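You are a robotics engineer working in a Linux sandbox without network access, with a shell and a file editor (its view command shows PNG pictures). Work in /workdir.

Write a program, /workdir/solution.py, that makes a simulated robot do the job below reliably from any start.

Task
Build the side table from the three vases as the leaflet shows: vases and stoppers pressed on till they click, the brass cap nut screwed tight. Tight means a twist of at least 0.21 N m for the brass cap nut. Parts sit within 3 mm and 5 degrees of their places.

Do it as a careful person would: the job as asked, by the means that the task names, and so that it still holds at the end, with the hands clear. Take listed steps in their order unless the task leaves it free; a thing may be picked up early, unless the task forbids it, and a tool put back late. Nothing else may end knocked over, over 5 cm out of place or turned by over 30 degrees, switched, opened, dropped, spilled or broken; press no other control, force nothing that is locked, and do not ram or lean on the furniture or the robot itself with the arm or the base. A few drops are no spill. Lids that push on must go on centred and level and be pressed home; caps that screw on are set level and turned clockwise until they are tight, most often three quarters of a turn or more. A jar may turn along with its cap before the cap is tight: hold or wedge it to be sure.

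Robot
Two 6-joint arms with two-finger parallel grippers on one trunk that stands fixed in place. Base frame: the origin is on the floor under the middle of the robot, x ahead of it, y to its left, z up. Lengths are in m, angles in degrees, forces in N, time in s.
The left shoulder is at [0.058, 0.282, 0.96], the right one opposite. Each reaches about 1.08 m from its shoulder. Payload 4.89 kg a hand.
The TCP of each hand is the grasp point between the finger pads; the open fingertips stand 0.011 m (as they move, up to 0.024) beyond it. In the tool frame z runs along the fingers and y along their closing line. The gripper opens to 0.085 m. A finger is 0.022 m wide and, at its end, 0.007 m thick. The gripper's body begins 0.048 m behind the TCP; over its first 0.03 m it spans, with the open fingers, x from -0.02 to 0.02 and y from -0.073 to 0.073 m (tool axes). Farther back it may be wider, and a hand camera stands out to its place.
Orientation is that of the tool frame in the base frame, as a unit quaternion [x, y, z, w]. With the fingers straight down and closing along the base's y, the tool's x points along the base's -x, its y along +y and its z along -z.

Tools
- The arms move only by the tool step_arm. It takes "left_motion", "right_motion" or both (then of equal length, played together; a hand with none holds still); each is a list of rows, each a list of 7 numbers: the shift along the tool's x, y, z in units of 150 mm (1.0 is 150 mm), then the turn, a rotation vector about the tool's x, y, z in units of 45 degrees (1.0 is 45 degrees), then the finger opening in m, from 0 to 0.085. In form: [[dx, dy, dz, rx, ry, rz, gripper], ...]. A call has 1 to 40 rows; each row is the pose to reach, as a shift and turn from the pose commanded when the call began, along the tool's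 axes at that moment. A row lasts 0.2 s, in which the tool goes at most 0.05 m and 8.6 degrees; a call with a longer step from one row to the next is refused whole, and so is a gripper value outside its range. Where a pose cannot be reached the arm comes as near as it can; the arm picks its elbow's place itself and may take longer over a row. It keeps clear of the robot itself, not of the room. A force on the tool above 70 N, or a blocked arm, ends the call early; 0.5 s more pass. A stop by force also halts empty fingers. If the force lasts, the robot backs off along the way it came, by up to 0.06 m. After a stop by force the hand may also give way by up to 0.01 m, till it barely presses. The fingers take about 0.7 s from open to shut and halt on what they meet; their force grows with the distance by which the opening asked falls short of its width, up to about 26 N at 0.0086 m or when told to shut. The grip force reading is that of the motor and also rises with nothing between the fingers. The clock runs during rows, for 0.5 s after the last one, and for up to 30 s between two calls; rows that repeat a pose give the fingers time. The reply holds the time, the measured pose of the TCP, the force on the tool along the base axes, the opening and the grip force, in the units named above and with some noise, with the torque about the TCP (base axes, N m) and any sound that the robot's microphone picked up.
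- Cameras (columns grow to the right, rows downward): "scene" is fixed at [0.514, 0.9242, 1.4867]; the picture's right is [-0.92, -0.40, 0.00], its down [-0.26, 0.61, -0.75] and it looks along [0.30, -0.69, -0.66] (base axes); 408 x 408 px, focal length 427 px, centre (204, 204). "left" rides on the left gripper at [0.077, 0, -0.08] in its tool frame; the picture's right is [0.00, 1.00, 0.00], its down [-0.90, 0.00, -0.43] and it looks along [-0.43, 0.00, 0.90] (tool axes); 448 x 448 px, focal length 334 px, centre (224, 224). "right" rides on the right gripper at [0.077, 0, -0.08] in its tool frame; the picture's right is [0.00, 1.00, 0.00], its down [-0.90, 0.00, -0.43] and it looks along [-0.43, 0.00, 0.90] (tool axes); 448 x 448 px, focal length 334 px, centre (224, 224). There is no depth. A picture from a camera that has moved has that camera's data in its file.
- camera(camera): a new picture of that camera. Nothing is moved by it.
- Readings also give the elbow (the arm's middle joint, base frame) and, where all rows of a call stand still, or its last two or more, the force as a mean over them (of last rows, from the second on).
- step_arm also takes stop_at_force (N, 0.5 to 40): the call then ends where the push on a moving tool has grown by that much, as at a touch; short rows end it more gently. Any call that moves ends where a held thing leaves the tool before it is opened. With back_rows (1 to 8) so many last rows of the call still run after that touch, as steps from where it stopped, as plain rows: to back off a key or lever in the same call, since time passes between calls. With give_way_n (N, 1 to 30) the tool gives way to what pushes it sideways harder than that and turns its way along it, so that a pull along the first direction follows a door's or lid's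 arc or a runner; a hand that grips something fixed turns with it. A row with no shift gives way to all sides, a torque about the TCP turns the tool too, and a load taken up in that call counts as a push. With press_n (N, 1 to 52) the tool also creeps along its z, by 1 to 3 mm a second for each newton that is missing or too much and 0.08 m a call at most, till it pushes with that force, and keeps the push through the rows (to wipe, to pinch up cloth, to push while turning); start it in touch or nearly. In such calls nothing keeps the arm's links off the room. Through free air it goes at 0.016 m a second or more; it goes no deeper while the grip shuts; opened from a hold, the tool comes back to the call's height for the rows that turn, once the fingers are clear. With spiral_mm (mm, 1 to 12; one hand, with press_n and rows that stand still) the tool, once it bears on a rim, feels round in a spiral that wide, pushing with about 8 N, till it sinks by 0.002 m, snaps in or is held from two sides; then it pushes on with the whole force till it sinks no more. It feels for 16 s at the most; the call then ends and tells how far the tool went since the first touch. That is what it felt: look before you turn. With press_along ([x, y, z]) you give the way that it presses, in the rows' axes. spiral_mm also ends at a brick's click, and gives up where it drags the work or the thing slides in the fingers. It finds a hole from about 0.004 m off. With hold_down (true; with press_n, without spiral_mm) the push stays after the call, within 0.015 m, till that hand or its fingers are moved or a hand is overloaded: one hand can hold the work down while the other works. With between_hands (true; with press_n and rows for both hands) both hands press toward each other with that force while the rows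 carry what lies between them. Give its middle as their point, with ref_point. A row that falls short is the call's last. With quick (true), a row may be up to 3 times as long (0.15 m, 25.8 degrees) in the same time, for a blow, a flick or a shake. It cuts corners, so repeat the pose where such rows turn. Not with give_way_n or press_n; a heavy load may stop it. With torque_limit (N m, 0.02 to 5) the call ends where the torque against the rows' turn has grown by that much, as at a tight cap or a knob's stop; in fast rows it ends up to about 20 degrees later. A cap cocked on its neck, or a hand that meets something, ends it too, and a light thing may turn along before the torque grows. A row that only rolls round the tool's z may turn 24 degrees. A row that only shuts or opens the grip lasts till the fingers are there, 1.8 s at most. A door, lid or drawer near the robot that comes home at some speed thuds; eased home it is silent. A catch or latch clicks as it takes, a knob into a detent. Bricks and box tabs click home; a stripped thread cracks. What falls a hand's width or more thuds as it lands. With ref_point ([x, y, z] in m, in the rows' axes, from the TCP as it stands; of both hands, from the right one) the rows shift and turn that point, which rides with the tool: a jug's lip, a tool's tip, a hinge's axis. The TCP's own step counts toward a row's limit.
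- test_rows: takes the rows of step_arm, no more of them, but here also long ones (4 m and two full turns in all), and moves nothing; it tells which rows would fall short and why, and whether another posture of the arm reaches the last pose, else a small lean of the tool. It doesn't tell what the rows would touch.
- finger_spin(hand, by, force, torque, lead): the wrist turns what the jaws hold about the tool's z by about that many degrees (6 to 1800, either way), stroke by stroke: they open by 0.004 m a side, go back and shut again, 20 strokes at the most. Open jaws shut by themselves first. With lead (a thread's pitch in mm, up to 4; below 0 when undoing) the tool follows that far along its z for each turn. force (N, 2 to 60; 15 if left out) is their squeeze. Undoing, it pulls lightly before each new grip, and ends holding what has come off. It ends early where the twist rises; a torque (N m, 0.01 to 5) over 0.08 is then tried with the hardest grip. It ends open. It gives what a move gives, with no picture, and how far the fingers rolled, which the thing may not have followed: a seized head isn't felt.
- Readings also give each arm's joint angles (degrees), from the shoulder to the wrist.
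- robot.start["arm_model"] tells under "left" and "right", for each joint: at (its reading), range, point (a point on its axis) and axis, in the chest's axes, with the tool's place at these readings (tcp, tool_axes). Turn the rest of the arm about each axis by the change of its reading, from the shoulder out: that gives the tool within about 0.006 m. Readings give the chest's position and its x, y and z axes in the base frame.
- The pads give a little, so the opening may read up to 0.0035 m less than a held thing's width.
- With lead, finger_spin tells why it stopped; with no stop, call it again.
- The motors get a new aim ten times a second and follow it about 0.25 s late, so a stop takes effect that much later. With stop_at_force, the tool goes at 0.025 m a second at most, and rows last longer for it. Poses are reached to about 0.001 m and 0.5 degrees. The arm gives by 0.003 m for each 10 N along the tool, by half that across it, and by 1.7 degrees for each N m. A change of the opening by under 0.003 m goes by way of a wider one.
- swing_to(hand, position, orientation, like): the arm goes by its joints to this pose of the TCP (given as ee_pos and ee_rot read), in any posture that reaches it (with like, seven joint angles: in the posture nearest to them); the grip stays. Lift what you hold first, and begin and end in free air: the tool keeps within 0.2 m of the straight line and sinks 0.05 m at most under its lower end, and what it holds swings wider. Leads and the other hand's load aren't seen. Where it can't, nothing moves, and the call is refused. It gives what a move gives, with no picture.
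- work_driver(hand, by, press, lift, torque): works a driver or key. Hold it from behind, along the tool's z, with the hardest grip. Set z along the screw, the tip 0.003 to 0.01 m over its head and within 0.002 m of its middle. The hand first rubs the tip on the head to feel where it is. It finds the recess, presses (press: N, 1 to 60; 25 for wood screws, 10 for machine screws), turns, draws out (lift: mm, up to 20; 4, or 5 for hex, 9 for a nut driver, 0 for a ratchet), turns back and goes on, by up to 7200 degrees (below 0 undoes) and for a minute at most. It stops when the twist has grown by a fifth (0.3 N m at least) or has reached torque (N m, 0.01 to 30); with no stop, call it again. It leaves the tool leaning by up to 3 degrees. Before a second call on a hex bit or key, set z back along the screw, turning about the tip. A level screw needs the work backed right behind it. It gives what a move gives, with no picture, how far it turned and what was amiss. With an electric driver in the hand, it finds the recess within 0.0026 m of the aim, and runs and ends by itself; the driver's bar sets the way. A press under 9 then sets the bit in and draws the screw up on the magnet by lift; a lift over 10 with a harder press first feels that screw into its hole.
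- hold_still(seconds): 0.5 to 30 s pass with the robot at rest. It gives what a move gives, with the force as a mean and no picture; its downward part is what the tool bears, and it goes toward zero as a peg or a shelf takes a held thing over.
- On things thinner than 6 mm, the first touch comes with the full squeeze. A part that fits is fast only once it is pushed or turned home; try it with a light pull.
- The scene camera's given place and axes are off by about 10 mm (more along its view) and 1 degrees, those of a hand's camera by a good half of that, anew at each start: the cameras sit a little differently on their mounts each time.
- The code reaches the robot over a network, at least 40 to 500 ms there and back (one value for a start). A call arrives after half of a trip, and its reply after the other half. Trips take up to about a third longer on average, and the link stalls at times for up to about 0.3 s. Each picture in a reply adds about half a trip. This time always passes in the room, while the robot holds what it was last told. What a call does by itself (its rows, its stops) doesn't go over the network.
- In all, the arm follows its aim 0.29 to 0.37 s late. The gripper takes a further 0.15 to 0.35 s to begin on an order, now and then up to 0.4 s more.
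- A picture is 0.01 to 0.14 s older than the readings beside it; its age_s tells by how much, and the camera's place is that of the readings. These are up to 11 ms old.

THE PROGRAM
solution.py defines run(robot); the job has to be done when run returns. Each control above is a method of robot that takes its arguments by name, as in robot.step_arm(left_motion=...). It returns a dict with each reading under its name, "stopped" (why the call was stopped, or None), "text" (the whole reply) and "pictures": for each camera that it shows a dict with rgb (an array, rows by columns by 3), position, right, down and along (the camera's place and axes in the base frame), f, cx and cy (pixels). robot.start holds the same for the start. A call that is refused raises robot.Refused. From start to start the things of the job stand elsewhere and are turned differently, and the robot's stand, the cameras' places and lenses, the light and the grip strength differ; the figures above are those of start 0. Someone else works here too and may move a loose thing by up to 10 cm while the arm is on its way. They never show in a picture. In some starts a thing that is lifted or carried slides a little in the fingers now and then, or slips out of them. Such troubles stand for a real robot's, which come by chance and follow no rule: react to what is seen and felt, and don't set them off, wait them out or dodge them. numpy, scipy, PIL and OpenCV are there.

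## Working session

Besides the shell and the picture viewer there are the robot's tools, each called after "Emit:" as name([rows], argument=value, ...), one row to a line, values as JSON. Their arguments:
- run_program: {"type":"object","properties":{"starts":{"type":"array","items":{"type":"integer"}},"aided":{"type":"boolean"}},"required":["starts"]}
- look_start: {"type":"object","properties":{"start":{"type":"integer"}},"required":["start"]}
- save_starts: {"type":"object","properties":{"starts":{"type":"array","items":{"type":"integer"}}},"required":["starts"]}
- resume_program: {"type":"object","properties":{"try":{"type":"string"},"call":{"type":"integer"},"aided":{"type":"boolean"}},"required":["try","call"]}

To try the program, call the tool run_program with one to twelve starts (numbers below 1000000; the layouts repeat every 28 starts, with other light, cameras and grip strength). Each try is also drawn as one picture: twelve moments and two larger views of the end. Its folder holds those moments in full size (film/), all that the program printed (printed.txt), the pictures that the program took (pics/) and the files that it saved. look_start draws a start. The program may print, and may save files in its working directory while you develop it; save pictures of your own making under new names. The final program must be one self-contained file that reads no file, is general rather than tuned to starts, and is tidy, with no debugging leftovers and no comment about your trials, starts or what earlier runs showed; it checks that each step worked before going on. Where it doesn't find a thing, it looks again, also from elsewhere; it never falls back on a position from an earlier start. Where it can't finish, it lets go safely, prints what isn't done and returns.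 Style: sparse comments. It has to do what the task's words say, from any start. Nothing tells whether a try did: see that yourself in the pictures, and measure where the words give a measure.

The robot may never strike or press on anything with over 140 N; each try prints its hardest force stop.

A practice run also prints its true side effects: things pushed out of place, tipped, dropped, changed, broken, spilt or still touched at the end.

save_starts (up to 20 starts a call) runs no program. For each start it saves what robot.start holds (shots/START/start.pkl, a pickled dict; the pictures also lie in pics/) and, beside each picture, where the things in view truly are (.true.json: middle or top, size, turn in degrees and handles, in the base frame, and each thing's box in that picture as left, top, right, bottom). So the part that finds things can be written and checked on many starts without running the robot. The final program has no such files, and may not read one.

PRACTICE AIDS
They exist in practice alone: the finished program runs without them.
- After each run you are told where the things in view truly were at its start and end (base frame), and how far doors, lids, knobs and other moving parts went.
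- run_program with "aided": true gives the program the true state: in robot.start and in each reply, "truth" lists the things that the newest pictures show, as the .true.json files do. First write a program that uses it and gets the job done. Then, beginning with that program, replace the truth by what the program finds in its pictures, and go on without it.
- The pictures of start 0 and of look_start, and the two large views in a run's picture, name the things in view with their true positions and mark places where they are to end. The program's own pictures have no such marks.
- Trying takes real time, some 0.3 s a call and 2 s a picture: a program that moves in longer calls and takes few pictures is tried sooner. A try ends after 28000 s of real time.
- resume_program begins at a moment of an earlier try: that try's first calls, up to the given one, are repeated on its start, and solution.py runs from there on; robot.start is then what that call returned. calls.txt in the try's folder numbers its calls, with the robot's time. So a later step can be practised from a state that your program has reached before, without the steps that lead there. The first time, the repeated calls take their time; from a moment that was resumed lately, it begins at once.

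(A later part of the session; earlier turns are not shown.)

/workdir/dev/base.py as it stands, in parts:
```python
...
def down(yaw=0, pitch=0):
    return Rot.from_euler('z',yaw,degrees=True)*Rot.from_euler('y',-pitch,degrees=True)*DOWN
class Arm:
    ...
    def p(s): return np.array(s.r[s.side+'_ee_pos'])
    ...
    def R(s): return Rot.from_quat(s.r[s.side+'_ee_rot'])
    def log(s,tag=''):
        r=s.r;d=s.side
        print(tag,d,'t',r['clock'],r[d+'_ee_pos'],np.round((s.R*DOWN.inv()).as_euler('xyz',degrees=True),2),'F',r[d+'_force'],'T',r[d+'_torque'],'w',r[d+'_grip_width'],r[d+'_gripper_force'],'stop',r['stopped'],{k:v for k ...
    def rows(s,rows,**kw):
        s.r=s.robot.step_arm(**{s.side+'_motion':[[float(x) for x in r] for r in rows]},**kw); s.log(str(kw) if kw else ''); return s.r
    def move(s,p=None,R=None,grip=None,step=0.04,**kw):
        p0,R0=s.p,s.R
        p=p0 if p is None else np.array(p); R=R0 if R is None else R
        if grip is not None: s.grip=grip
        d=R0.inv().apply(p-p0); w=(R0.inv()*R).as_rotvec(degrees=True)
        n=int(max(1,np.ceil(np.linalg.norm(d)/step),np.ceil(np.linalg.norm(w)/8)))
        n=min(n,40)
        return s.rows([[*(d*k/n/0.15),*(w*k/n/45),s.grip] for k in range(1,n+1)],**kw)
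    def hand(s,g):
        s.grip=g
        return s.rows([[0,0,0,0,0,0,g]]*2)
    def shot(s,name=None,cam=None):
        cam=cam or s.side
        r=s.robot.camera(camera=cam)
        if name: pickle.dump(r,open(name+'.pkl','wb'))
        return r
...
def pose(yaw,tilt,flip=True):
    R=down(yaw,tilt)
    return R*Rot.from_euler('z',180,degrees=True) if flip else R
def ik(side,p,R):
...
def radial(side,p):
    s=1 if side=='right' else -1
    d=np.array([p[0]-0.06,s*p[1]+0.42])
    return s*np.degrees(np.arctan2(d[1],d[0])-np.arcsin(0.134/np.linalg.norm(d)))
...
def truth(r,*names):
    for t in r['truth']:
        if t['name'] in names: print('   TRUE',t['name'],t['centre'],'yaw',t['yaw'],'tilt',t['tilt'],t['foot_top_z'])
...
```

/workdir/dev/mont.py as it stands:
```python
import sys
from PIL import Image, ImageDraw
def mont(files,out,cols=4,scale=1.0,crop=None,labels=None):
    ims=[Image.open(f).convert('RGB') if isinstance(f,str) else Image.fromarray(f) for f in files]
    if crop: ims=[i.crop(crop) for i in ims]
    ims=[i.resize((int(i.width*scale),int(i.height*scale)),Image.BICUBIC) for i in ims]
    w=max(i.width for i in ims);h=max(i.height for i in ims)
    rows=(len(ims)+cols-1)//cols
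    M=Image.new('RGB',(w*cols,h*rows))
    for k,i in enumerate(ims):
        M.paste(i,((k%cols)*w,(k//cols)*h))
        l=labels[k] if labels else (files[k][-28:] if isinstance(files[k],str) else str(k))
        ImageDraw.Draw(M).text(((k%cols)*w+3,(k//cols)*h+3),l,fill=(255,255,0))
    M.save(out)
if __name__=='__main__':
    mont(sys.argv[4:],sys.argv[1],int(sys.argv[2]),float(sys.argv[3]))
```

```bash
cd /workdir; d=$(ls -d runs/* | tail -1); grep -v '^\(left_\|right_\|chest\)' $d/printed.txt | cut -c1-400; python3 dev/mont.py view/a.png 4 0.8 $(ls $d/pics/*.png | tail -n +4)
```

```text
 left t 2.5 [0.692, 0.2189, 0.9755] [  0.44 -39.99 -50.29] F [-0.3, 0.3, -0.2] T [0.0, 0.0, 0.01] w 0.0852 0.0 stop None {}
ik [  16.2   42.     0.    84.2  179.6  105.9 -168.5] 0.2102
swing right t 7.3 [0.8548, -0.1185, 0.9859] [-9.000e-02  5.482e+01  1.766e+02] F [-0.2, 0.1, 0.0] T [-0.02, -0.02, 0.02] w 0.0851 0.0 stop None {}
[16.2, 41.9, 0.0, 84.1, 179.2, 105.9, -168.5]
 right t 9.4 [0.8552, -0.1197, 0.9161] [  0.34  55.19 176.95] F [-0.6, -0.3, -0.5] T [-0.01, 0.0, -0.01] w 0.0851 0.1 stop None {}
 right t 10.8 [0.8556, -0.1186, 0.9163] [-9.000e-02  5.482e+01  1.766e+02] F [0.3, -0.3, -0.1] T [0.01, -0.05, 0.02] w 0.0851 0.0 stop None {}
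 right t 12.0 [0.8551, -0.1194, 0.9163] [-9.000e-02  5.482e+01  1.766e+02] F [0.3, -0.1, -0.4] T [0.03, 0.0, 0.02] w 0.0851 0.0 stop None {}
[ 0.855 -0.119  0.916]
 right t 14.7 [0.8552, -0.1185, 0.8655] [  0.34  55.34 176.94] F [0.3, 0.7, 0.5] T [-0.01, 0.01, 0.0] w 0.0851 0.0 stop None {}
 right t 16.1 [0.8548, -0.1199, 0.8655] [ -0.55  55.07 176.22] F [1.1, 0.2, 0.6] T [0.01, 0.0, 0.0] w 0.0851 0.1 stop None {}
 right t 19.6 [0.8547, -0.1195, 0.8655] [ -0.37  55.07 176.32] F [-0.1, 0.8, -0.2] T [-0.04, 0.0, -0.01] w 0.0555 36.4 stop None {}
   TRUE white vase [0.855, -0.119, 0.806] yaw -93.0 tilt 0 [0.74, 0.872]
 right t 23.1 [0.8552, -0.1188, 1.016] [ -0.45  55.07 176.4 ] F [0.5, -0.1, -2.5] T [-0.01, 0.06, -0.02] w 0.0555 36.3 stop None {}
 right t 25.0 [0.8551, -0.1187, 1.0162] [ -0.45  55.07 176.4 ] F [0.3, -0.4, -4.0] T [-0.04, -0.03, 0.02] w 0.0555 36.6 stop None {}
   TRUE white vase [0.855, -0.118, 0.957] yaw -93.0 tilt 0 [0.891, 1.023]
(array([  28.8,   53.3,    0. ,   74.1,  180.9,  105.6, -168.7]), np.float64(0.1648)) [0.814 0.074 0.917]
 right t 28.9 [0.8142, 0.0744, 0.996] [   0.58   54.69 -169.88] F [0.4, 0.7, -3.7] T [0.04, 0.01, -0.02] w 0.0555 36.9 stop None {}
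 right t 30.8 [0.815, 0.0736, 0.9179] [  -0.18   54.99 -170.65] F [-0.5, -0.1, -2.6] T [-0.02, 0.0, -0.04] w 0.0555 36.7 stop None {}
 right t 32.1 [0.8135, 0.0736, 0.9163] [  -0.19   54.89 -170.66] F [-1.0, -1.2, -3.2] T [-0.01, -0.01, 0.01] w 0.0555 36.3 stop None {}
   TRUE round table base [0.814, 0.074, 0.763] yaw -81.0 tilt 0 [0.74, 0.786]
   TRUE white vase [0.813, 0.073, 0.857] yaw -80.0 tilt 0 [0.791, 0.923]
{'stop_at_force': 5} right t 37.4 [0.8142, 0.0742, 0.8937] [-1.2000e-01  5.5300e+01 -1.7008e+02] F [-0.3, 0.1, -3.8] T [0.11, -0.06, -0.04] w 0.0555 35.9 stop stopped in row 15 (right hand): the force on the tool changed by as much as was asked; the commanded pose now lies on the row's line, as far along as the tool got {'heard': 'snap', 'stopped in row 15 (right hand)': "the force on the tool cha
clock: 37.4
right joints allow a turn about the tool's z of: [340.0, 0.0]
heard: snap
stopped in row 15 (right hand): the force on the tool changed by as much as was asked; the commanded pose now lies on the row's line, as far along as the tool got
   TRUE round table base [0.814, 0.074, 0.763] yaw -81.0 tilt 0 [0.74, 0.786]
   TRUE white vase [0.814, 0.074, 0.834] yaw -80.0 tilt 0 [0.768, 0.9]
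 right t 40.8 [0.8143, 0.074, 0.8937] [-1.0000e-01  5.5400e+01 -1.7008e+02] F [2.0, -0.2, -3.7] T [0.12, 0.05, 0.0] w 0.0555 36.7 stop None {}
 right t 42.7 [0.8143, 0.074, 0.8937] [-1.0000e-01  5.5400e+01 -1.7008e+02] F [2.7, -1.3, 3.0] T [0.06, 0.03, 0.01] w 0.0555 36.3 stop None {}
 right t 44.5 [0.8142, 0.0741, 0.8937] [-9.0000e-02  5.5500e+01 -1.7007e+02] F [2.9, -2.3, 6.0] T [0.12, 0.1, 0.04] w 0.0555 36.5 stop None {}
 right t 46.5 [0.8142, 0.0741, 0.8937] [-6.0000e-02  5.5650e+01 -1.7004e+02] F [2.0, -2.6, 8.6] T [0.03, 0.03, 0.02] w 0.0555 36.4 stop None {}
 right t 48.5 [0.8142, 0.0741, 0.8937] [-2.0000e-02  5.5910e+01 -1.7001e+02] F [2.9, -1.2, 12.4] T [0.04, 0.04, 0.02] w 0.0555 36.7 stop None {}
 right t 50.4 [0.8142, 0.0741, 0.8936] [-1.000e-02  5.601e+01 -1.700e+02] F [1.7, -3.1, 14.9] T [0.0, 0.03, 0.0] w 0.0555 36.7 stop None {}
 right t 52.3 [0.8142, 0.0741, 0.8936] [  -0.     56.06 -169.99] F [-0.1, -2.3, 18.4] T [-0.04, 0.01, 0.03] w 0.0555 37.0 stop None {}
 right t 54.2 [0.8142, 0.0742, 0.8936] [-1.4000e-01  5.6330e+01 -1.7005e+02] F [2.0, -2.2, 21.7] T [-0.01, 0.0, 0.06] w 0.0555 36.8 stop None {}
 right t 56.2 [0.8138, 0.0744, 0.893] [-4.0000e-02  5.6420e+01 -1.7013e+02] F [2.3, -3.0, 24.5] T [-0.01, 0.01, 0.05] w 0.0555 37.0 stop None {}
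 right t 58.1 [0.8138, 0.0744, 0.8915] [  -0.31   56.44 -170.14] F [3.1, 0.9, 24.7] T [-0.03, 0.04, -0.03] w 0.0555 36.6 stop None {}
 right t 60.1 [0.8138, 0.0743, 0.8896] [  -0.22   56.43 -170.23] F [0.2, -2.0, 23.3] T [-0.01, 0.01, 0.01] w 0.0555 36.7 stop None {}
 right t 62.0 [0.8139, 0.0743, 0.8886] [-4.0000e-02  5.6420e+01 -1.7013e+02] F [1.9, -3.7, 26.4] T [-0.1, 0.02, 0.01] w 0.0555 36.9 stop None {}
   TRUE round table base [0.814, 0.074, 0.763] yaw -81.0 tilt 0 [0.74, 0.786]
   TRUE white vase [0.814, 0.074, 0.834] yaw -80.0 tilt 0 [0.768, 0.9]
```

View /workdir/view/a.png

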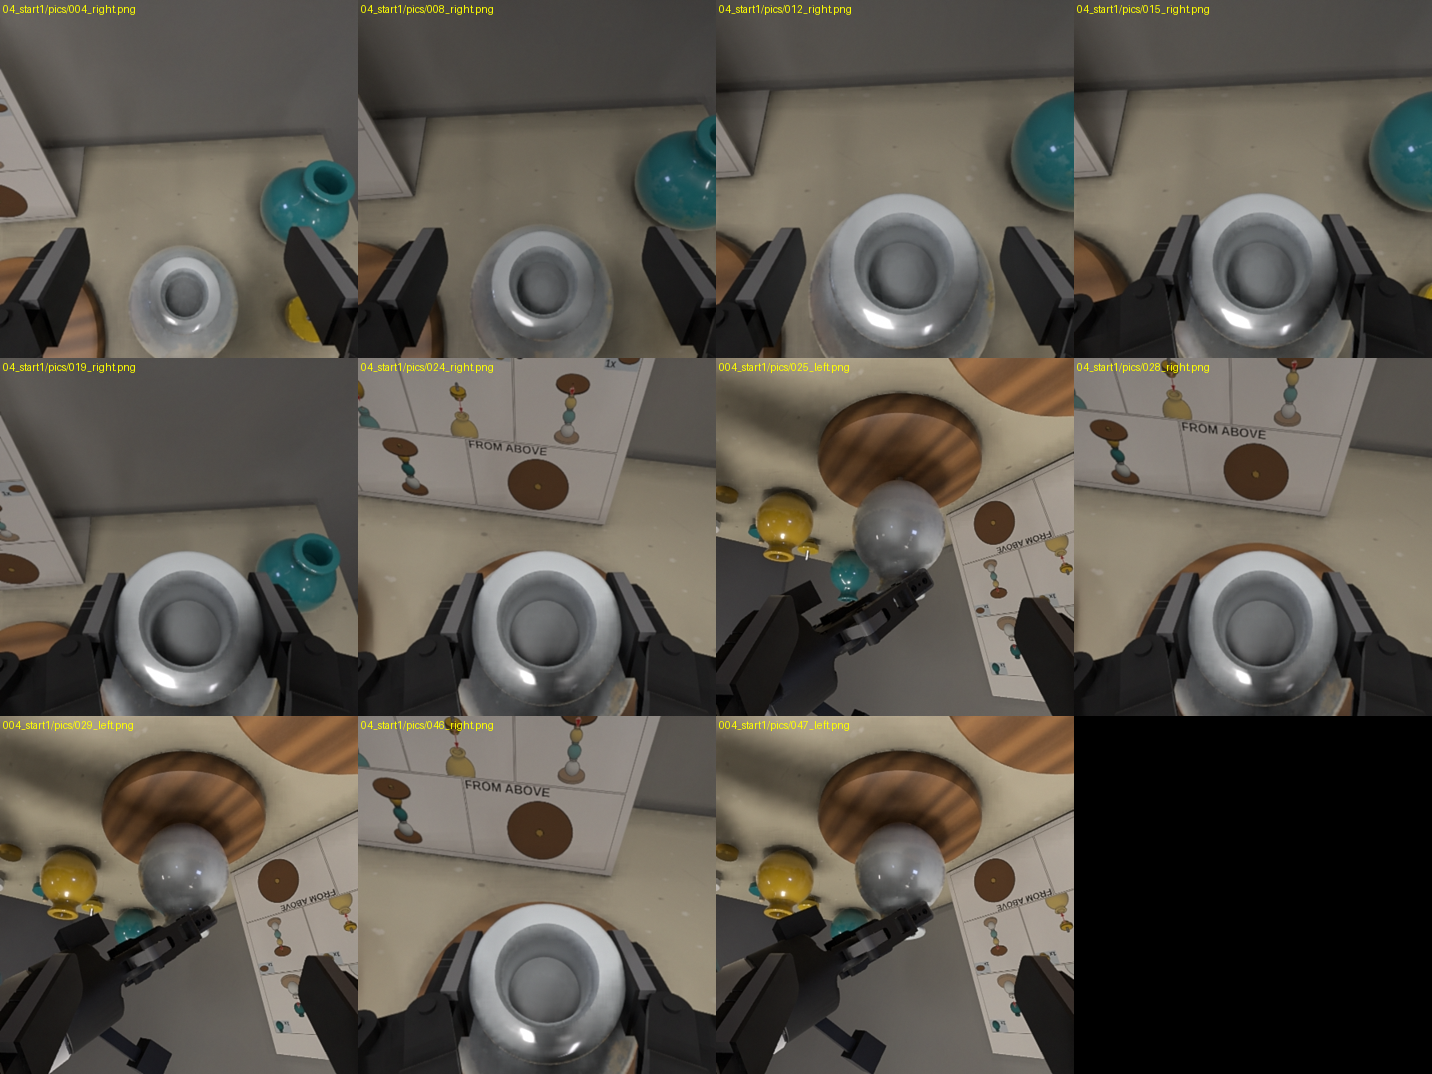

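```bash
cd /workdir; python3 - <<'E'
s=open('dev/base.py').read()
s=s.replace("'stop',r['stopped'],","'stop',(r['stopped'] or '')[:60],").replace("and 'joints allow' not in k","and 'joints allow' not in k and not k.startswith('stopped')")
s=s.replace("DOWN = ","np.set_printoptions(suppress=True,precision=4)\nDOWN = ")
s+='''
def pickplace(A,robot,name,src,dst,hg,tilt=45,off=(0,0),enter=0.018,psi=-15,back=0.0,L=None):
    Rg=pose(radial(A.side,src)+psi,tilt); Rt=pose(radial(A.side,dst)+psi,tilt)
    g=np.array(src)+hg*Z-Rg.apply([0,0,back]); t=np.array(dst)+hg*Z-Rt.apply([0,0,back])+[*off,0]
    h=max(t[2]+0.05,0.74+0.15+hg)
    print('=====',name,g,t,ik(A.side,g,Rg),ik(A.side,[t[0],t[1],h],Rt))
    A.move([g[0],g[1],max(A.p[2],0.95)],Rg,grip=0.085)
    A.move(g+0.04*Z,Rg); A.move(g,Rg,step=0.015); A.hand(0)
    A.move([g[0],g[1],h],Rg,step=0.025)
    A.r=robot.hold_still(seconds=1.5); A.log('weight')
    A.move([t[0],t[1],h],Rt,step=0.025)
    A.move(t+(enter+0.006)*Z,Rt,step=0.02)
    truth(A.shot(name[:3]+name[-3:]+'0'),name)
    A.move(t-0.012*Z,Rt,step=0.002,stop_at_force=5)
    truth(A.r,name)
    d=A.R.inv().apply(-Z)*0.003/0.15
    for k in range(6):
        if 'heard' in A.r: break
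        A.rows([[*d,0,0,0,0]]*4)
    truth(A.shot(name[:3]+name[-3:]+'1'),name)
    A.hand(0.085)
    A.move(A.p+0.06*Z,Rt)
    truth(A.shot(name[:3]+name[-3:]+'2'),name)
'''
open('dev/base.py','w').write(s)
E
cat dev/base.py > solution.py; cat >> solution.py <<'E'
def run(robot):
    L=Arm(robot,'left');R=Arm(robot,'right')
    R.hand(0.085); R.move(R.p+0.06*Z)
    L.move([0.55,0.4,1.1],down())
    b=[0.814,0.074]
    pickplace(R,robot,'white stopper',[0.633,-0.267,0.74],[*b,0.900],0.024,45,(0.002,0),0.015,back=0.008)
    pickplace(R,robot,'teal vase',[0.951,-0.273,0.74],[*b,0.912],0.112,45,(0.002,0))
    pickplace(R,robot,'teal stopper',[0.73,-0.231,0.74],[*b,1.030],0.024,45,(0,0.002),0.015,back=0.008)
    pickplace(R,robot,'yellow vase',[0.735,-0.115,0.74],[*b,1.042],0.097,45,(0,0.002))
    pickplace(R,robot,'yellow stopper',[0.831,-0.256,0.74],[*b,1.145],0.024,45,(0,0),0.015,back=0.008)
E
cat > dev/last.sh <<'E'
cd /workdir; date; d=$(ls -d runs/* | tail -1); grep -v '^\(left_\|right_\|chest\)' $d/printed.txt | cut -c1-${1:-260}
E
```

```text
(no output)
```

Emit:
resume_program(try="004_start1", call=23, aided=true)

```text
start 1: the program ran to its end; ended at 261 s after 103 calls; force stops 0; side effects: vt stopper2 on the floor; picture: runs/005_start1/film.png
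truly, at the start (base frame, m): round table base middle [0.814, 0.074, 0.763], turned -81.0 degrees; oak table top middle [0.75, 0.35, 0.796], turned -90.0 degrees; white vase middle [0.855, -0.119, 0.806], turned -93.0 degrees; white stopper middle [0.633, -0.267, 0.762], turned -35.0 degrees; teal vase middle [0.951, -0.273, 0.799], turned 118.0 degrees; teal stopper middle [0.73, -0.231, 0.762], turned 149.0 degrees; yellow vase middle [0.735, -0.115, 0.792], turned -90.0 degrees; yellow stopper middle [0.831, -0.256, 0.764], turned 33.0 degrees; brass cap nut middle [0.65, -0.155, 0.748], turned 43.0 degrees; leaflet middle [1.029, 0.231, 0.887], turned -89.0 degrees; gold bezel middle [0.775, 0.61, 0.752], turned -90.0 degrees
truly, at the end (base frame, m): round table base middle [0.815, 0.074, 0.763], turned -81.0 degrees; oak table top middle [0.75, 0.35, 0.796], turned -90.0 degrees; white vase middle [0.815, 0.074, 0.834], turned -79.0 degrees; white stopper middle [0.815, 0.074, 0.908], turned -12.0 degrees; teal vase middle [1.011, -0.308, 0.799], turned 117.0 degrees; teal stopper middle [0.214, 0.596, 0.024], turned -180.0 degrees; yellow vase middle [0.815, 0.074, 0.964], turned -75.0 degrees; yellow stopper middle [0.819, 0.074, 1.03], turned 57.0 degrees; brass cap nut middle [0.65, -0.155, 0.748], turned 43.0 degrees; leaflet middle [1.029, 0.231, 0.887], turned -89.0 degrees
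1.1708] [  0.18  45.35 167.63] F [0.6, -0.4, 0.2] T [-0.02, 0.0, 0.01] w 0.0853 0.1 stop  {}
 right t 221.4 [0.8253, -0.253, 0.8093] [  0.05  44.98 167.22] F [0.0, 0.6, -0.1] T [-0.01, 0.03, 0.01] w 0.0848 0.1 stop  {}
 right t 223.1 [0.8242, -0.2549, 0.7698] [  0.05  44.98 167.22] F [-0.1, -0.4, -0.4] T [-0.01, 0.03, 0.0] w 0.0848 0.1 stop  {}
 right t 226.1 [0.8241, -0.2549, 0.77] [  0.05  44.98 167.22] F [1.1, 1.0, -0.1] T [0.01, -0.01, 0.02] w 0.0451 36.0 stop  {}
 right t 231.0 [0.8261, -0.2554, 1.2246] [  0.05  44.98 167.22] F [0.6, -0.5, -0.9] T [-0.01, 0.0, 0.01] w 0.0451 36.3 stop  {}
weight right t 233.5 [0.8261, -0.2554, 1.2246] [  0.05  44.98 167.22] F [-0.4, -0.1, -1.4] T [0.01, 0.03, 0.05] w 0.0451 36.3 stop  {}
 right t 237.5 [0.8096, 0.0734, 1.2255] [  -0.44   44.97 -170.87] F [-1.0, 0.0, 0.2] T [0.01, 0.0, -0.03] w 0.0451 36.1 stop  {}
 right t 239.0 [0.8093, 0.0721, 1.1958] [   0.29   45.08 -170.31] F [-0.1, 0.0, -1.0] T [0.0, -0.03, 0.03] w 0.0451 36.6 stop  {}
   TRUE yellow stopper [0.816, 0.073, 1.19] yaw 55.0 tilt 0 [1.166, 1.215]
{'stop_at_force': 5} right t 244.3 [0.8077, 0.0741, 1.1616] [   0.45   45.07 -169.62] F [-0.8, 0.2, -0.2] T [-0.06, -0.01, -0.02] w 0.0451 36.5 stop  {}
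   TRUE yellow stopper [0.815, 0.075, 1.156] yaw 55.0 tilt 0 [1.132, 1.181]
 right t 246.2 [0.8086, 0.0733, 1.1584] [   0.45   45.07 -169.62] F [-0.3, -0.1, -0.2] T [0.01, -0.04, 0.01] w 0.0451 36.8 stop  {}
 right t 248.2 [0.8081, 0.0735, 1.1554] [   0.45   45.07 -169.62] F [-0.8, -0.4, -0.2] T [0.0, 0.0, 0.0] w 0.0451 36.4 stop  {}
 right t 250.1 [0.8082, 0.0735, 1.153] [   0.45   45.07 -169.62] F [0.1, -0.3, -1.1] T [-0.01, 0.02, 0.01] w 0.0451 36.7 stop  {}
 right t 252.1 [0.8083, 0.0735, 1.15] [   0.45   45.07 -169.62] F [0.1, 0.2, 0.0] T [-0.03, 0.0, 0.01] w 0.0451 36.7 stop  {}
 right t 253.9 [0.8083, 0.0736, 1.147] [   0.45   45.07 -169.62] F [-1.3, 0.4, -0.6] T [0.03, 0.0, 0.01] w 0.0451 36.5 stop  {}
 right t 255.8 [0.8082, 0.0735, 1.1445] [   0.45   45.07 -169.62] F [-0.4, -0.8, -0.6] T [0.0, 0.0, -0.02] w 0.0451 36.0 stop  {}
   TRUE yellow stopper [0.815, 0.075, 1.139] yaw 55.0 tilt 0 [1.115, 1.164]
 right t 258.5 [0.8083, 0.0735, 1.1447] [   0.01   44.95 -170.07] F [0.7, -0.6, -0.3] T [-0.02, -0.03, -0.01] w 0.0852 0.0 stop  {'heard': 'thud'}
 right t 260.0 [0.8081, 0.0727, 1.204] [   0.     44.84 -170.07] F [-0.1, 0.0, 0.3] T [-0.03, 0.01, 0.01] w 0.0852 0.0 stop  {}
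   TRUE yellow stopper [0.819, 0.074, 1.03] yaw 57.0 tilt 14 [0.998, 1.061]
```

```bash
cd /workdir; sh dev/last.sh | grep -v 'w 0.085'; d=$(ls -d runs/* | tail -1); python3 dev/mont.py view/a.png 5 0.65 $(ls $d/pics/*.png | tail -n 15)
```

```text
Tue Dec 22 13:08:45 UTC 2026
===== white stopper [ 0.6275 -0.2657  0.7697] [0.8104 0.073  0.9297] (array([   8.2,   44.9,    0. ,  127.6,  215.5,  104.9, -164.6]), np.float64(0.4552)) (array([  28.2,   46.3,    0. ,   69.7,  159.5,  103. , -166.7]), np.float64(0.1463))
 right t 55.0 [0.6271, -0.2648, 0.7695] [  0.14  44.77 166.76] F [-0.2, -0.3, 0.1] T [0.01, -0.03, 0.04] w 0.0581 36.4 stop  {}
 right t 57.9 [0.6272, -0.2654, 0.9784] [  0.14  44.77 166.76] F [-0.4, 0.9, -0.1] T [-0.01, 0.02, -0.02] w 0.0581 36.8 stop  {}
weight right t 60.3 [0.6274, -0.2654, 0.9789] [  0.14  44.77 166.76] F [-1.1, -0.8, 0.0] T [0.04, 0.0, 0.01] w 0.0581 36.8 stop  {}
 right t 64.7 [0.8083, 0.0737, 0.9823] [   0.05   45.2  -170.04] F [0.5, 0.7, -0.7] T [0.03, 0.02, -0.02] w 0.0581 37.2 stop  {}
 right t 66.2 [0.8104, 0.0726, 0.9508] [   0.05   45.2  -170.04] F [-0.2, -0.1, -0.7] T [-0.02, -0.01, 0.04] w 0.0581 36.5 stop  {}
   TRUE white stopper [0.817, 0.074, 0.944] yaw -12.0 tilt 1 [0.921, 0.967]
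{'stop_at_force': 5} right t 70.7 [0.8103, 0.0731, 0.9272] [  -0.46   44.87 -170.88] F [-2.7, -1.5, 0.0] T [-0.02, 0.04, 0.01] w 0.0581 36.6 stop stopped in row 15 (right hand): the force on the tool change {}
   TRUE white stopper [0.816, 0.074, 0.92] yaw -12.0 tilt 0 [0.898, 0.943]
 right t 72.7 [0.8097, 0.0732, 0.9261] [  -0.16   44.85 -170.75] F [-2.6, -2.1, 1.9] T [0.0, -0.01, -0.02] w 0.0581 36.3 stop  {}
 right t 74.7 [0.8088, 0.0733, 0.9248] [  -0.44   44.97 -170.87] F [-4.1, -1.6, 5.2] T [0.0, 0.03, 0.01] w 0.0581 36.8 stop  {}
 right t 76.7 [0.8095, 0.0731, 0.9182] [  -0.33   44.6  -170.84] F [-3.2, 0.0, 0.3] T [-0.04, 0.05, -0.02] w 0.0581 37.0 stop  {}
 right t 78.6 [0.8092, 0.0732, 0.9159] [  -0.41   44.72 -170.74] F [-2.5, 1.2, 0.1] T [0.05, -0.01, -0.01] w 0.0581 37.1 stop  {}
 right t 80.5 [0.8092, 0.0731, 0.9155] [  -0.37   44.86 -170.96] F [-2.1, 0.8, 3.7] T [0.03, 0.08, -0.01] w 0.0581 36.6 stop  {}
 right t 82.4 [0.8089, 0.0733, 0.9147] [  -0.37   44.86 -170.96] F [-4.3, -1.0, 6.7] T [-0.03, 0.06, 0.03] w 0.0581 37.0 stop  {'heard': 'snap'}
   TRUE white stopper [0.815, 0.074, 0.908] yaw -12.0 tilt 0 [0.885, 0.93]
   TRUE white stopper [0.815, 0.074, 0.908] yaw -12.0 tilt 0 [0.885, 0.93]
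===== teal vase [ 0.951 -0.273  0.852] [0.816 0.074 1.024] (array([   4.3,   56.6,    0. ,   71.2,  171.2,  102.9, -166.7]), np.float64(0.1523)) (array([  28.1,   42.2,    0. ,   62.4,  148.1,  102.9, -166.8]), np.float64(0.1181))
 right t 96.7 [0.9508, -0.2729, 0.8515] [ -0.2   45.26 165.48] F [0.1, -0.5, 0.3] T [0.02, -0.04, -0.01] w 0.0002 25.7 stop  {}
 right t 99.7 [0.9525, -0.2732, 1.0734] [ -0.35  44.88 165.31] F [-0.8, 0.3, -0.8] T [0.03, -0.01, -0.02] w 0.0002 26.1 stop  {}
weight right t 102.2 [0.9527, -0.2733, 1.0734] [ -0.5   44.87 165.25] F [-1.0, -1.0, -0.6] T [0.03, 0.0, 0.01] w 0.0002 26.2 stop  {}
 right t 106.2 [0.8146, 0.0724, 1.073] [   0.67   44.9  -169.67] F [-0.5, 0.4, 0.5] T [0.01, 0.03, 0.0] w 0.0002 26.6 stop  {}
 right t 107.8 [0.8154, 0.0754, 1.0478] [  -0.36   44.86 -170.34] F [0.0, -0.3, 0.0] T [0.0, -0.01, -0.03] w 0.0002 25.8 stop  {}
   TRUE teal vase [1.011, -0.308, 0.799] yaw 117.0 tilt 0 [0.74, 0.858]
{'stop_at_force': 5} right t 113.3 [0.8157, 0.0741, 1.0121] [  -0.08   44.95 -170.6 ] F [0.4, 0.1, 0.0] T [-0.02, -0.01, 0.02] w 0.0002 26.0 stop  {}
   TRUE teal vase [1.011, -0.308, 0.799] yaw 117.0 tilt 0 [0.74, 0.858]
 right t 115.3 [0.8158, 0.0739, 1.0089] [  -0.08   44.95 -170.6 ] F [-0.1, 0.0, -0.3] T [0.0, 0.0, -0.02] w 0.0002 25.9 stop  {}
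 right t 117.2 [0.8159, 0.0739, 1.0062] [  -0.08   44.95 -170.6 ] F [0.1, 0.4, 0.3] T [-0.01, 0.0, 0.01] w 0.0002 26.5 stop  {}
 right t 119.2 [0.8158, 0.0738, 1.0035] [  -0.08   44.95 -170.6 ] F [0.2, 0.6, -0.5] T [0.01, 0.0, -0.01] w 0.0002 26.4 stop  {}
 right t 121.1 [0.8157, 0.074, 1.0003] [  -0.08   44.95 -170.6 ] F [0.8, -0.3, 0.9] T [0.0, 0.01, -0.02] w 0.0002 26.1 stop  {}
 right t 123.0 [0.8157, 0.0737, 0.9974] [  -0.08   44.95 -170.6 ] F [-0.2, 0.1, 0.2] T [-0.01, -0.02, -0.02] w 0.0002 26.3 stop  {}
 right t 125.0 [0.8157, 0.0737, 0.9947] [  -0.08   44.95 -170.6 ] F [-0.1, -0.3, 1.1] T [-0.02, -0.04, -0.02] w 0.0002 26.1 stop  {}
   TRUE teal vase [1.011, -0.308, 0.799] yaw 117.0 tilt 0 [0.74, 0.858]
   TRUE teal vase [1.011, -0.308, 0.799] yaw 117.0 tilt 0 [0.74, 0.858]
===== teal stopper [ 0.7244 -0.23    0.7697] [0.8084 0.075  1.0597] (array([   9.7,   48.7,    0. ,  111.3,  203.2,  104. , -165.5]), np.float64(0.3553)) (array([  28.4,   40.1,    0. ,   60.6,  144.1,  103.1, -166.5]), np.float64(0.1113))
 right t 140.2 [0.7259, -0.2303, 0.7695] [ -0.01  44.84 169.45] F [-0.1, 0.6, 0.0] T [-0.02, 0.02, -0.03] w 0.0517 37.0 stop  {}
 right t 144.2 [0.7216, -0.23, 1.1082] [  0.05  45.1  169.96] F [-0.9, 0.1, 0.0] T [0.01, -0.01, -0.01] w 0.0517 36.8 stop  {}
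weight right t 146.6 [0.7215, -0.2299, 1.1085] [ -0.09  45.09 169.9 ] F [0.6, -0.5, -0.3] T [-0.01, 0.0, 0.02] w 0.0517 36.8 stop  {}
 right t 150.3 [0.8096, 0.0741, 1.1109] [   0.13   44.94 -170.39] F [0.2, 0.5, 0.5] T [0.0, 0.0, 0.02] w 0.0517 36.0 stop  {}
 right t 151.8 [0.8095, 0.0751, 1.0813] [  -0.44   45.23 -170.62] F [1.6, 0.0, -0.2] T [0.02, 0.01, -0.01] w 0.0517 36.8 stop  {}
   TRUE teal stopper [0.813, 0.076, 1.074] yaw 169.0 tilt 1 [1.051, 1.097]
{'stop_at_force': 5} right t 157.0 [0.8084, 0.0751, 1.0466] [   0.19   44.94 -170.24] F [0.4, -0.3, -0.8] T [0.01, 0.0, -0.01] w 0.0517 36.9 stop  {}
   TRUE teal stopper [0.812, 0.076, 1.04] yaw 169.0 tilt 0 [1.017, 1.062]
 right t 159.0 [0.8084, 0.0749, 1.0436] [   0.19   44.94 -170.24] F [0.5, -0.2, -0.4] T [0.0, 0.0, -0.01] w 0.0517 36.4 stop  {}
 right t 160.9 [0.8075, 0.0756, 1.0405] [   0.19   44.94 -170.24] F [-0.2, 0.2, -0.4] T [0.01, 0.02, 0.02] w 0.0517 36.6 stop  {}
 right t 162.8 [0.8077, 0.0756, 1.0371] [   0.19   44.94 -170.24] F [-0.2, 0.2, -0.6] T [0.01, 0.0, 0.01] w 0.0517 36.7 stop  {}
 right t 164.9 [0.8076, 0.0755, 1.035] [   0.19   44.94 -170.24] F [0.1, -1.0, -1.1] T [0.02, -0.02, 0.01] w 0.0517 36.8 stop  {}
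 right t 166.8 [0.8077, 0.0756, 1.032] [   0.19   44.94 -170.24] F [-0.3, -0.5, 0.4] T [-0.03, -0.02, 0.02] w 0.0517 36.9 stop  {}
 right t 168.7 [0.8078, 0.0755, 1.0288] [   0.19   44.94 -170.24] F [-0.6, -0.4, -0.3] T [-0.02, 0.01, 0.01] w 0.0517 36.2 stop  {}
   TRUE teal stopper [0.812, 0.076, 1.022] yaw 169.0 tilt 0 [0.999, 1.045]
   TRUE teal stopper [0.213, 0.597, 0.024] yaw -45.0 tilt 50 [-0.012, 0.06]
===== yellow vase [ 0.735 -0.115  0.837] [0.814 0.076 1.139] (array([  18.3,   43.2,    0. ,  104.1,  190.7,  103.6, -166. ]), np.float64(0.314)) (array([  28.3,   39.8,    0. ,   49.4,  132.7,  103. , -166.6]), np.float64(0.0747))
 right t 182.8 [0.7355, -0.1151, 0.8412] [ -0.17  45.18 178.69] F [1.6, 1.9, 9.2] T [0.05, -0.18, 0.01] w 0.0437 36.1 stop  {}
 right t 186.8 [0.738, -0.1145, 1.1842] [  0.13  44.56 178.82] F [0.0, -0.9, -0.5] T [0.02, 0.05, 0.04] w 0.0437 36.0 stop  {}
weight right t 189.1 [0.7381, -0.1144, 1.1841] [  0.13  44.56 178.82] F [0.3, -0.8, -1.2] T [-0.01, -0.01, 0.0] w 0.0437 35.6 stop  {}
 right t 192.1 [0.8131, 0.0765, 1.1887] [   0.15   44.83 -170.01] F [0.5, -1.0, -1.3] T [0.0, 0.01, 0.0] w 0.0437 36.0 stop  {}
 right t 193.6 [0.8138, 0.0768, 1.1624] [   0.21   45.34 -169.96] F [-0.3, 0.7, -3.1] T [-0.04, -0.01, 0.01] w 0.0437 35.5 stop  {}
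   TRUE yellow vase [0.813, 0.077, 1.113] yaw -79.0 tilt 0 [1.061, 1.165]
{'stop_at_force': 5} right t 199.0 [0.8141, 0.0755, 1.1266] [  -0.27   44.86 -170.43] F [0.5, -0.3, -1.6] T [-0.05, 0.01, 0.01] w 0.0437 35.7 stop  {}
   TRUE yellow vase [0.813, 0.075, 1.077] yaw -79.0 tilt 0 [1.025, 1.129]
 right t 200.9 [0.8141, 0.0752, 1.1239] [  -0.27   44.86 -170.43] F [-0.9, 0.1, -1.8] T [-0.03, -0.03, -0.01] w 0.0437 36.0 stop  {}
 right t 202.8 [0.814, 0.0756, 1.1209] [  -0.27   44.86 -170.43] F [0.8, 0.0, -2.1] T [-0.01, -0.02, -0.01] w 0.0437 35.4 stop  {}
 right t 204.7 [0.8136, 0.0751, 1.1178] [  -0.27   44.86 -170.43] F [0.1, -0.3, -1.7] T [0.01, 0.0, -0.01] w 0.0437 35.4 stop  {}
 right t 206.6 [0.8141, 0.075, 1.1154] [  -0.27   44.86 -170.43] F [-0.4, 0.2, -1.8] T [-0.01, 0.0, 0.0] w 0.0437 35.7 stop  {}
 right t 208.5 [0.8137, 0.0755, 1.1124] [  -0.27   44.86 -170.43] F [-0.9, 0.2, -2.8] T [0.02, 0.02, -0.03] w 0.0437 35.5 stop  {}
 right t 210.5 [0.814, 0.0753, 1.1096] [  -0.27   44.86 -170.43] F [0.4, 1.2, -2.3] T [0.02, 0.01, -0.01] w 0.0437 35.9 stop  {}
   TRUE yellow vase [0.813, 0.075, 1.06] yaw -79.0 tilt 1 [1.008, 1.112]
   TRUE yellow vase [0.815, 0.074, 0.964] yaw -75.0 tilt 0 [0.912, 1.015]
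===== yellow stopper [ 0.8255 -0.2547  0.7697] [0.8084 0.073  1.1747] (array([   6.5,   54.1,    0. ,   95.1,  192.6,  103.5, -166.1]), np.float64(0.2649)) (array([  28.3,   39. ,    0. ,   45.6,  128.1,  103. , -166.6]), np.float64(0.0636))
 right t 221.4 [0.8253, -0.253, 0.8093] [  0.05  44.98 167.22] F [0.0, 0.6, -0.1] T [-0.01, 0.03, 0.01] w 0.0848 0.1 stop  {}
 right t 223.1 [0.8242, -0.2549, 0.7698] [  0.05  44.98 167.22] F [-0.1, -0.4, -0.4] T [-0.01, 0.03, 0.0] w 0.0848 0.1 stop  {}
 right t 226.1 [0.8241, -0.2549, 0.77] [  0.05  44.98 167.22] F [1.1, 1.0, -0.1] T [0.01, -0.01, 0.02] w 0.0451 36.0 stop  {}
 right t 231.0 [0.8261, -0.2554, 1.2246] [  0.05  44.98 167.22] F [0.6, -0.5, -0.9] T [-0.01, 0.0, 0.01] w 0.0451 36.3 stop  {}
weight right t 233.5 [0.8261, -0.2554, 1.2246] [  0.05  44.98 167.22] F [-0.4, -0.1, -1.4] T [0.01, 0.03, 0.05] w 0.0451 36.3 stop  {}
 right t 237.5 [0.8096, 0.0734, 1.2255] [  -0.44   44.97 -170.87] F [-1.0, 0.0, 0.2] T [0.01, 0.0, -0.03] w 0.0451 36.1 stop  {}
 right t 239.0 [0.8093, 0.0721, 1.1958] [   0.29   45.08 -170.31] F [-0.1, 0.0, -1.0] T [0.0, -0.03, 0.03] w 0.0451 36.6 stop  {}
   TRUE yellow stopper [0.816, 0.073, 1.19] yaw 55.0 tilt 0 [1.166, 1.215]
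{'stop_at_force': 5} right t 244.3 [0.8077, 0.0741, 1.1616] [   0.45   45.07 -169.62] F [-0.8, 0.2, -0.2] T [-0.06, -0.01, -0.02] w 0.0451 36.5 stop  {}
   TRUE yellow stopper [0.815, 0.075, 1.156] yaw 55.0 tilt 0 [1.132, 1.181]
 right t 246.2 [0.8086, 0.0733, 1.1584] [   0.45   45.07 -169.62] F [-0.3, -0.1, -0.2] T [0.01, -0.04, 0.01] w 0.0451 36.8 stop  {}
 right t 248.2 [0.8081, 0.0735, 1.1554] [   0.45   45.07 -169.62] F [-0.8, -0.4, -0.2] T [0.0, 0.0, 0.0] w 0.0451 36.4 stop  {}
 right t 250.1 [0.8082, 0.0735, 1.153] [   0.45   45.07 -169.62] F [0.1, -0.3, -1.1] T [-0.01, 0.02, 0.01] w 0.0451 36.7 stop  {}
 right t 252.1 [0.8083, 0.0735, 1.15] [   0.45   45.07 -169.62] F [0.1, 0.2, 0.0] T [-0.03, 0.0, 0.01] w 0.0451 36.7 stop  {}
 right t 253.9 [0.8083, 0.0736, 1.147] [   0.45   45.07 -169.62] F [-1.3, 0.4, -0.6] T [0.03, 0.0, 0.01] w 0.0451 36.5 stop  {}
 right t 255.8 [0.8082, 0.0735, 1.1445] [   0.45   45.07 -169.62] F [-0.4, -0.8, -0.6] T [0.0, 0.0, -0.02] w 0.0451 36.0 stop  {}
   TRUE yellow stopper [0.815, 0.075, 1.139] yaw 55.0 tilt 0 [1.115, 1.164]
   TRUE yellow stopper [0.819, 0.074, 1.03] yaw 57.0 tilt 14 [0.998, 1.061]
```

View /workdir/view/a.png

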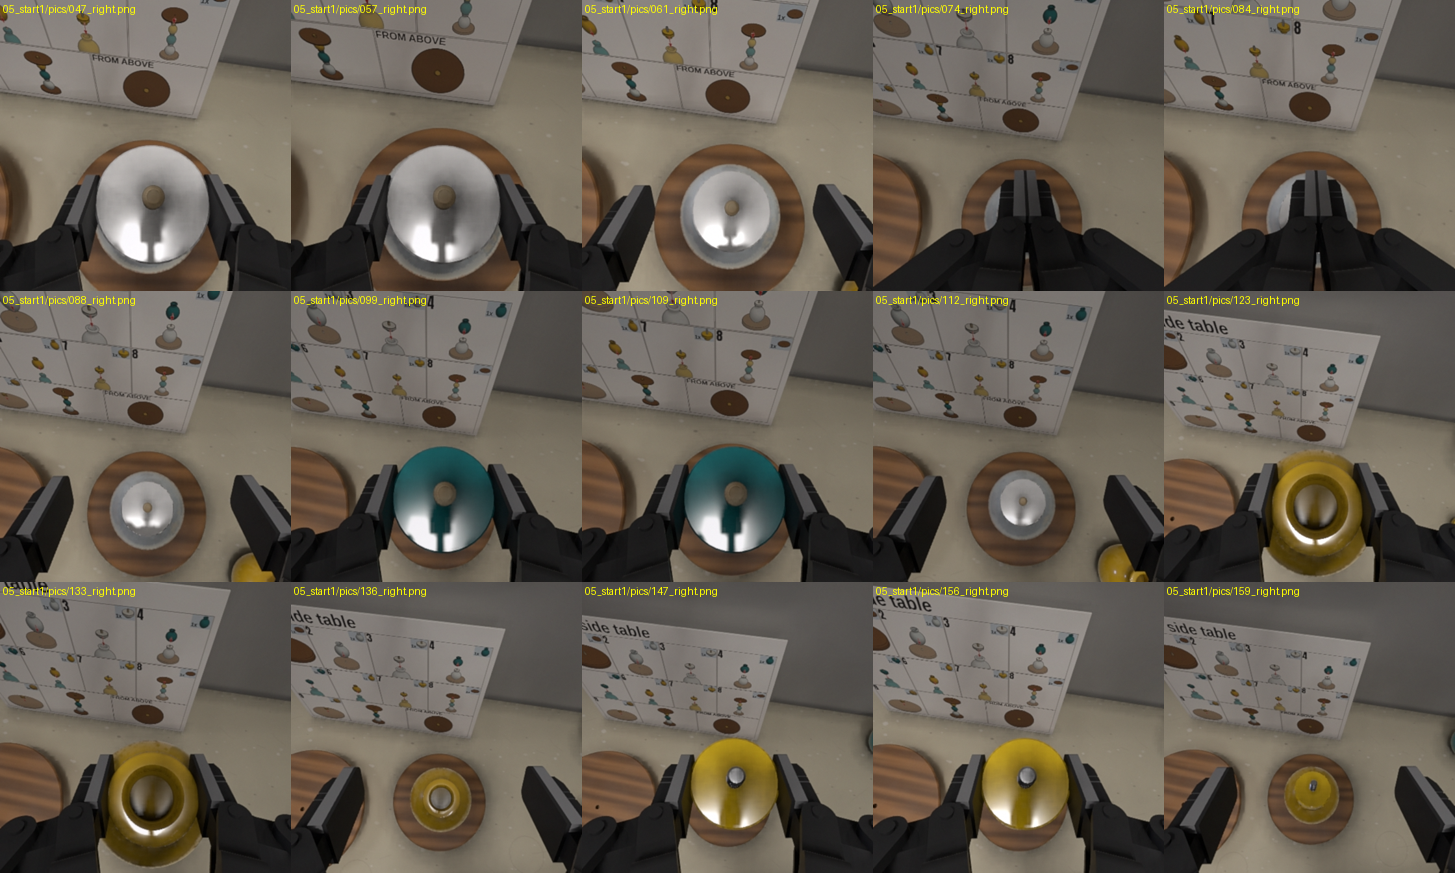

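```bash
cd /workdir; sed -n 42,48p runs/005_start1/calls.txt; python3 - <<'E'
s=open('dev/base.py').read()
s=s.replace("    A.move(g+0.04*Z,Rg); A.move(g,Rg,step=0.015); A.hand(0)\n","""    A.move(g+0.06*Z,Rg)
    c=[x for x in A.shot()['truth'] if x['name']==name][0]['centre']; g[:2]+=np.array(c[:2])-src[:2]
    A.move(g+0.04*Z,Rg); A.move(g,Rg,step=0.015); A.hand(0)
    assert A.r[A.side+'_grip_width']>0.02
""").replace("    A.hand(0.085)\n    A.move(A.p+0.06","    assert 'heard' in A.r\n    A.hand(0.085)\n    A.move(A.p+0.06")
s=s.replace("'stop',(r['stopped'] or '')[:60],","(r['stopped'] or '')[:17],").replace("d,'t',r","d[0],r")
open('dev/base.py','w').write(s)
E
cat dev/base.py > solution.py; cat >> solution.py <<'E'
def run(robot):
    L=Arm(robot,'left');R=Arm(robot,'right')
    R.hand(0.085); R.move(R.p+0.03*Z)
    b=[0.8146,0.074]
    pickplace(R,robot,'teal vase',[0.951,-0.273,0.74],[*b,0.912],0.114,45,(0.002,0),back=0.002)
    pickplace(R,robot,'teal stopper',[0.73,-0.231,0.74],[*b,1.015],0.024,45,(0,0.002),0.015,back=0.008)
    pickplace(R,robot,'yellow vase',[0.735,-0.115,0.74],[*b,1.042],0.100,45,(0,0.002),back=0.003)
    pickplace(R,robot,'yellow stopper',[0.831,-0.256,0.74],[*b,1.130],0.024,45,(0,0),0.015,back=0.008)
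    print(' '*2000)
E
```

```text
42 82.4 s step_arm
43 82.9 s camera
44 85.6 s step_arm
45 87.2 s step_arm
46 87.6 s camera
47 90.9 s step_arm
48 92.6 s step_arm
```

Emit:
resume_program(try="005_start1", call=45, aided=true)

```text
start 1: the program crashed; ended at 101 s after 8 calls; force stops 0; side effects: none; picture: runs/006_start1/film.png
truly, at the start (base frame, m): round table base middle [0.814, 0.074, 0.763], turned -81.0 degrees; oak table top middle [0.75, 0.35, 0.796], turned -90.0 degrees; white vase middle [0.855, -0.119, 0.806], turned -93.0 degrees; white stopper middle [0.633, -0.267, 0.762], turned -35.0 degrees; teal vase middle [0.951, -0.273, 0.799], turned 118.0 degrees; teal stopper middle [0.73, -0.231, 0.762], turned 149.0 degrees; yellow vase middle [0.735, -0.115, 0.792], turned -90.0 degrees; yellow stopper middle [0.831, -0.256, 0.764], turned 33.0 degrees; brass cap nut middle [0.65, -0.155, 0.748], turned 43.0 degrees; leaflet middle [1.029, 0.231, 0.887], turned -89.0 degrees; gold bezel middle [0.775, 0.61, 0.752], turned -90.0 degrees
truly, at the end (base frame, m): round table base middle [0.815, 0.074, 0.763], turned -81.0 degrees; oak table top middle [0.75, 0.35, 0.796], turned -90.0 degrees; white vase middle [0.815, 0.074, 0.834], turned -79.0 degrees; white stopper middle [0.815, 0.074, 0.908], turned -12.0 degrees; teal vase middle [1.011, -0.308, 0.799], turned 117.0 degrees; teal stopper middle [0.73, -0.231, 0.762], turned 149.0 degrees; yellow vase middle [0.735, -0.115, 0.792], turned -90.0 degrees; yellow stopper middle [0.831, -0.256, 0.764], turned 33.0 degrees; brass cap nut middle [0.65, -0.155, 0.748], turned 43.0 degrees
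 r 88.7 [0.8108, 0.0733, 0.9689] [   0.11   45.3  -170.51] F [-0.2, 0.1, 0.0] T [0.0, 0.0, 0.0] w 0.0851 0.1  {}
 r 90.0 [0.8105, 0.0725, 0.9992] [   0.11   45.3  -170.51] F [0.6, -0.8, 0.3] T [-0.01, 0.01, 0.02] w 0.0851 0.1  {}
===== teal vase [ 0.9496 -0.2727  0.8554] [0.8152 0.0738 1.0274] (array([   4.3,   56.1,    0. ,   71.5,  171.1,  103. , -166.7]), np.float64(0.1536)) (array([  28.1,   41.9,    0. ,   62.3,  147.7,  102.9, -166.7]), np.float64(0.1177))
 r 93.1 [0.952, -0.2702, 1.0009] [ -0.06  44.86 166.31] F [0.5, 0.7, -0.7] T [0.02, -0.01, 0.01] w 0.0851 0.0  {}
 r 94.9 [0.9492, -0.2744, 0.9148] [  0.04  44.91 165.97] F [0.0, 0.7, 0.6] T [0.01, 0.0, -0.01] w 0.0851 0.1  {}
 r 96.9 [0.9497, -0.2724, 0.8957] [ -0.05  44.91 165.44] F [0.5, 0.0, 0.0] T [0.01, 0.03, 0.02] w 0.0851 0.1  {}
 r 98.7 [0.9497, -0.2727, 0.8559] [  0.11  45.39 165.98] F [0.6, -0.2, 0.0] T [0.04, 0.01, 0.02] w 0.0851 0.0  {}
 r 101.2 [0.9496, -0.2727, 0.8558] [  0.11  45.39 165.98] F [0.0, 0.1, 0.8] T [0.0, -0.05, 0.03] w 0.0001 26.2  {}
Traceback (most recent call last):
  File "solution.py", line 98, in run
    pickplace(R,robot,'teal vase',[0.951,-0.273,0.74],[*b,0.912],0.114,45,(0.002,0),back=0.002)
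    ~~~~~~~~~^^^^^^^^^^^^^^^^^^^^^^^^^^^^^^^^^^^^^^^^^^^^^^^^^^^^^^^^^^^^^^^^^^^^^^^^^^^^^^^^^^
  File "solution.py", line 77, in pickplace
    assert A.r[A.side+'_grip_width']>0.02
           ^^^^^^^^^^^^^^^^^^^^^^^^^^^^^^
AssertionError
```

```bash
cd /workdir; sh dev/last.sh 190 | grep -v 'w 0.08'
```

```text
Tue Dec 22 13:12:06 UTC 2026
===== teal vase [ 0.9496 -0.2727  0.8554] [0.8152 0.0738 1.0274] (array([   4.3,   56.1,    0. ,   71.5,  171.1,  103. , -166.7]), np.float64(0.1536)) (array([  28.1,   41.9,    0. ,   62.3,
 r 101.2 [0.9496, -0.2727, 0.8558] [  0.11  45.39 165.98] F [0.0, 0.1, 0.8] T [0.0, -0.05, 0.03] w 0.0001 26.2  {}
Traceback (most recent call last):
  File "solution.py", line 98, in run
    pickplace(R,robot,'teal vase',[0.951,-0.273,0.74],[*b,0.912],0.114,45,(0.002,0),back=0.002)
    ~~~~~~~~~^^^^^^^^^^^^^^^^^^^^^^^^^^^^^^^^^^^^^^^^^^^^^^^^^^^^^^^^^^^^^^^^^^^^^^^^^^^^^^^^^^
  File "solution.py", line 77, in pickplace
    assert A.r[A.side+'_grip_width']>0.02
           ^^^^^^^^^^^^^^^^^^^^^^^^^^^^^^
AssertionError
```

```bash
cd /workdir; sed -i "s/\[0.951,-0.273,0.74\]/[1.011,-0.308,0.74]/; s/R.move(R.p+0.03\*Z)/R.move(R.p+0.08*Z)/" solution.py; tail -3 runs/006_start1/calls.txt
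```

```text
51 96.9 s step_arm
52 98.7 s step_arm
53 101.2 s step_arm
```

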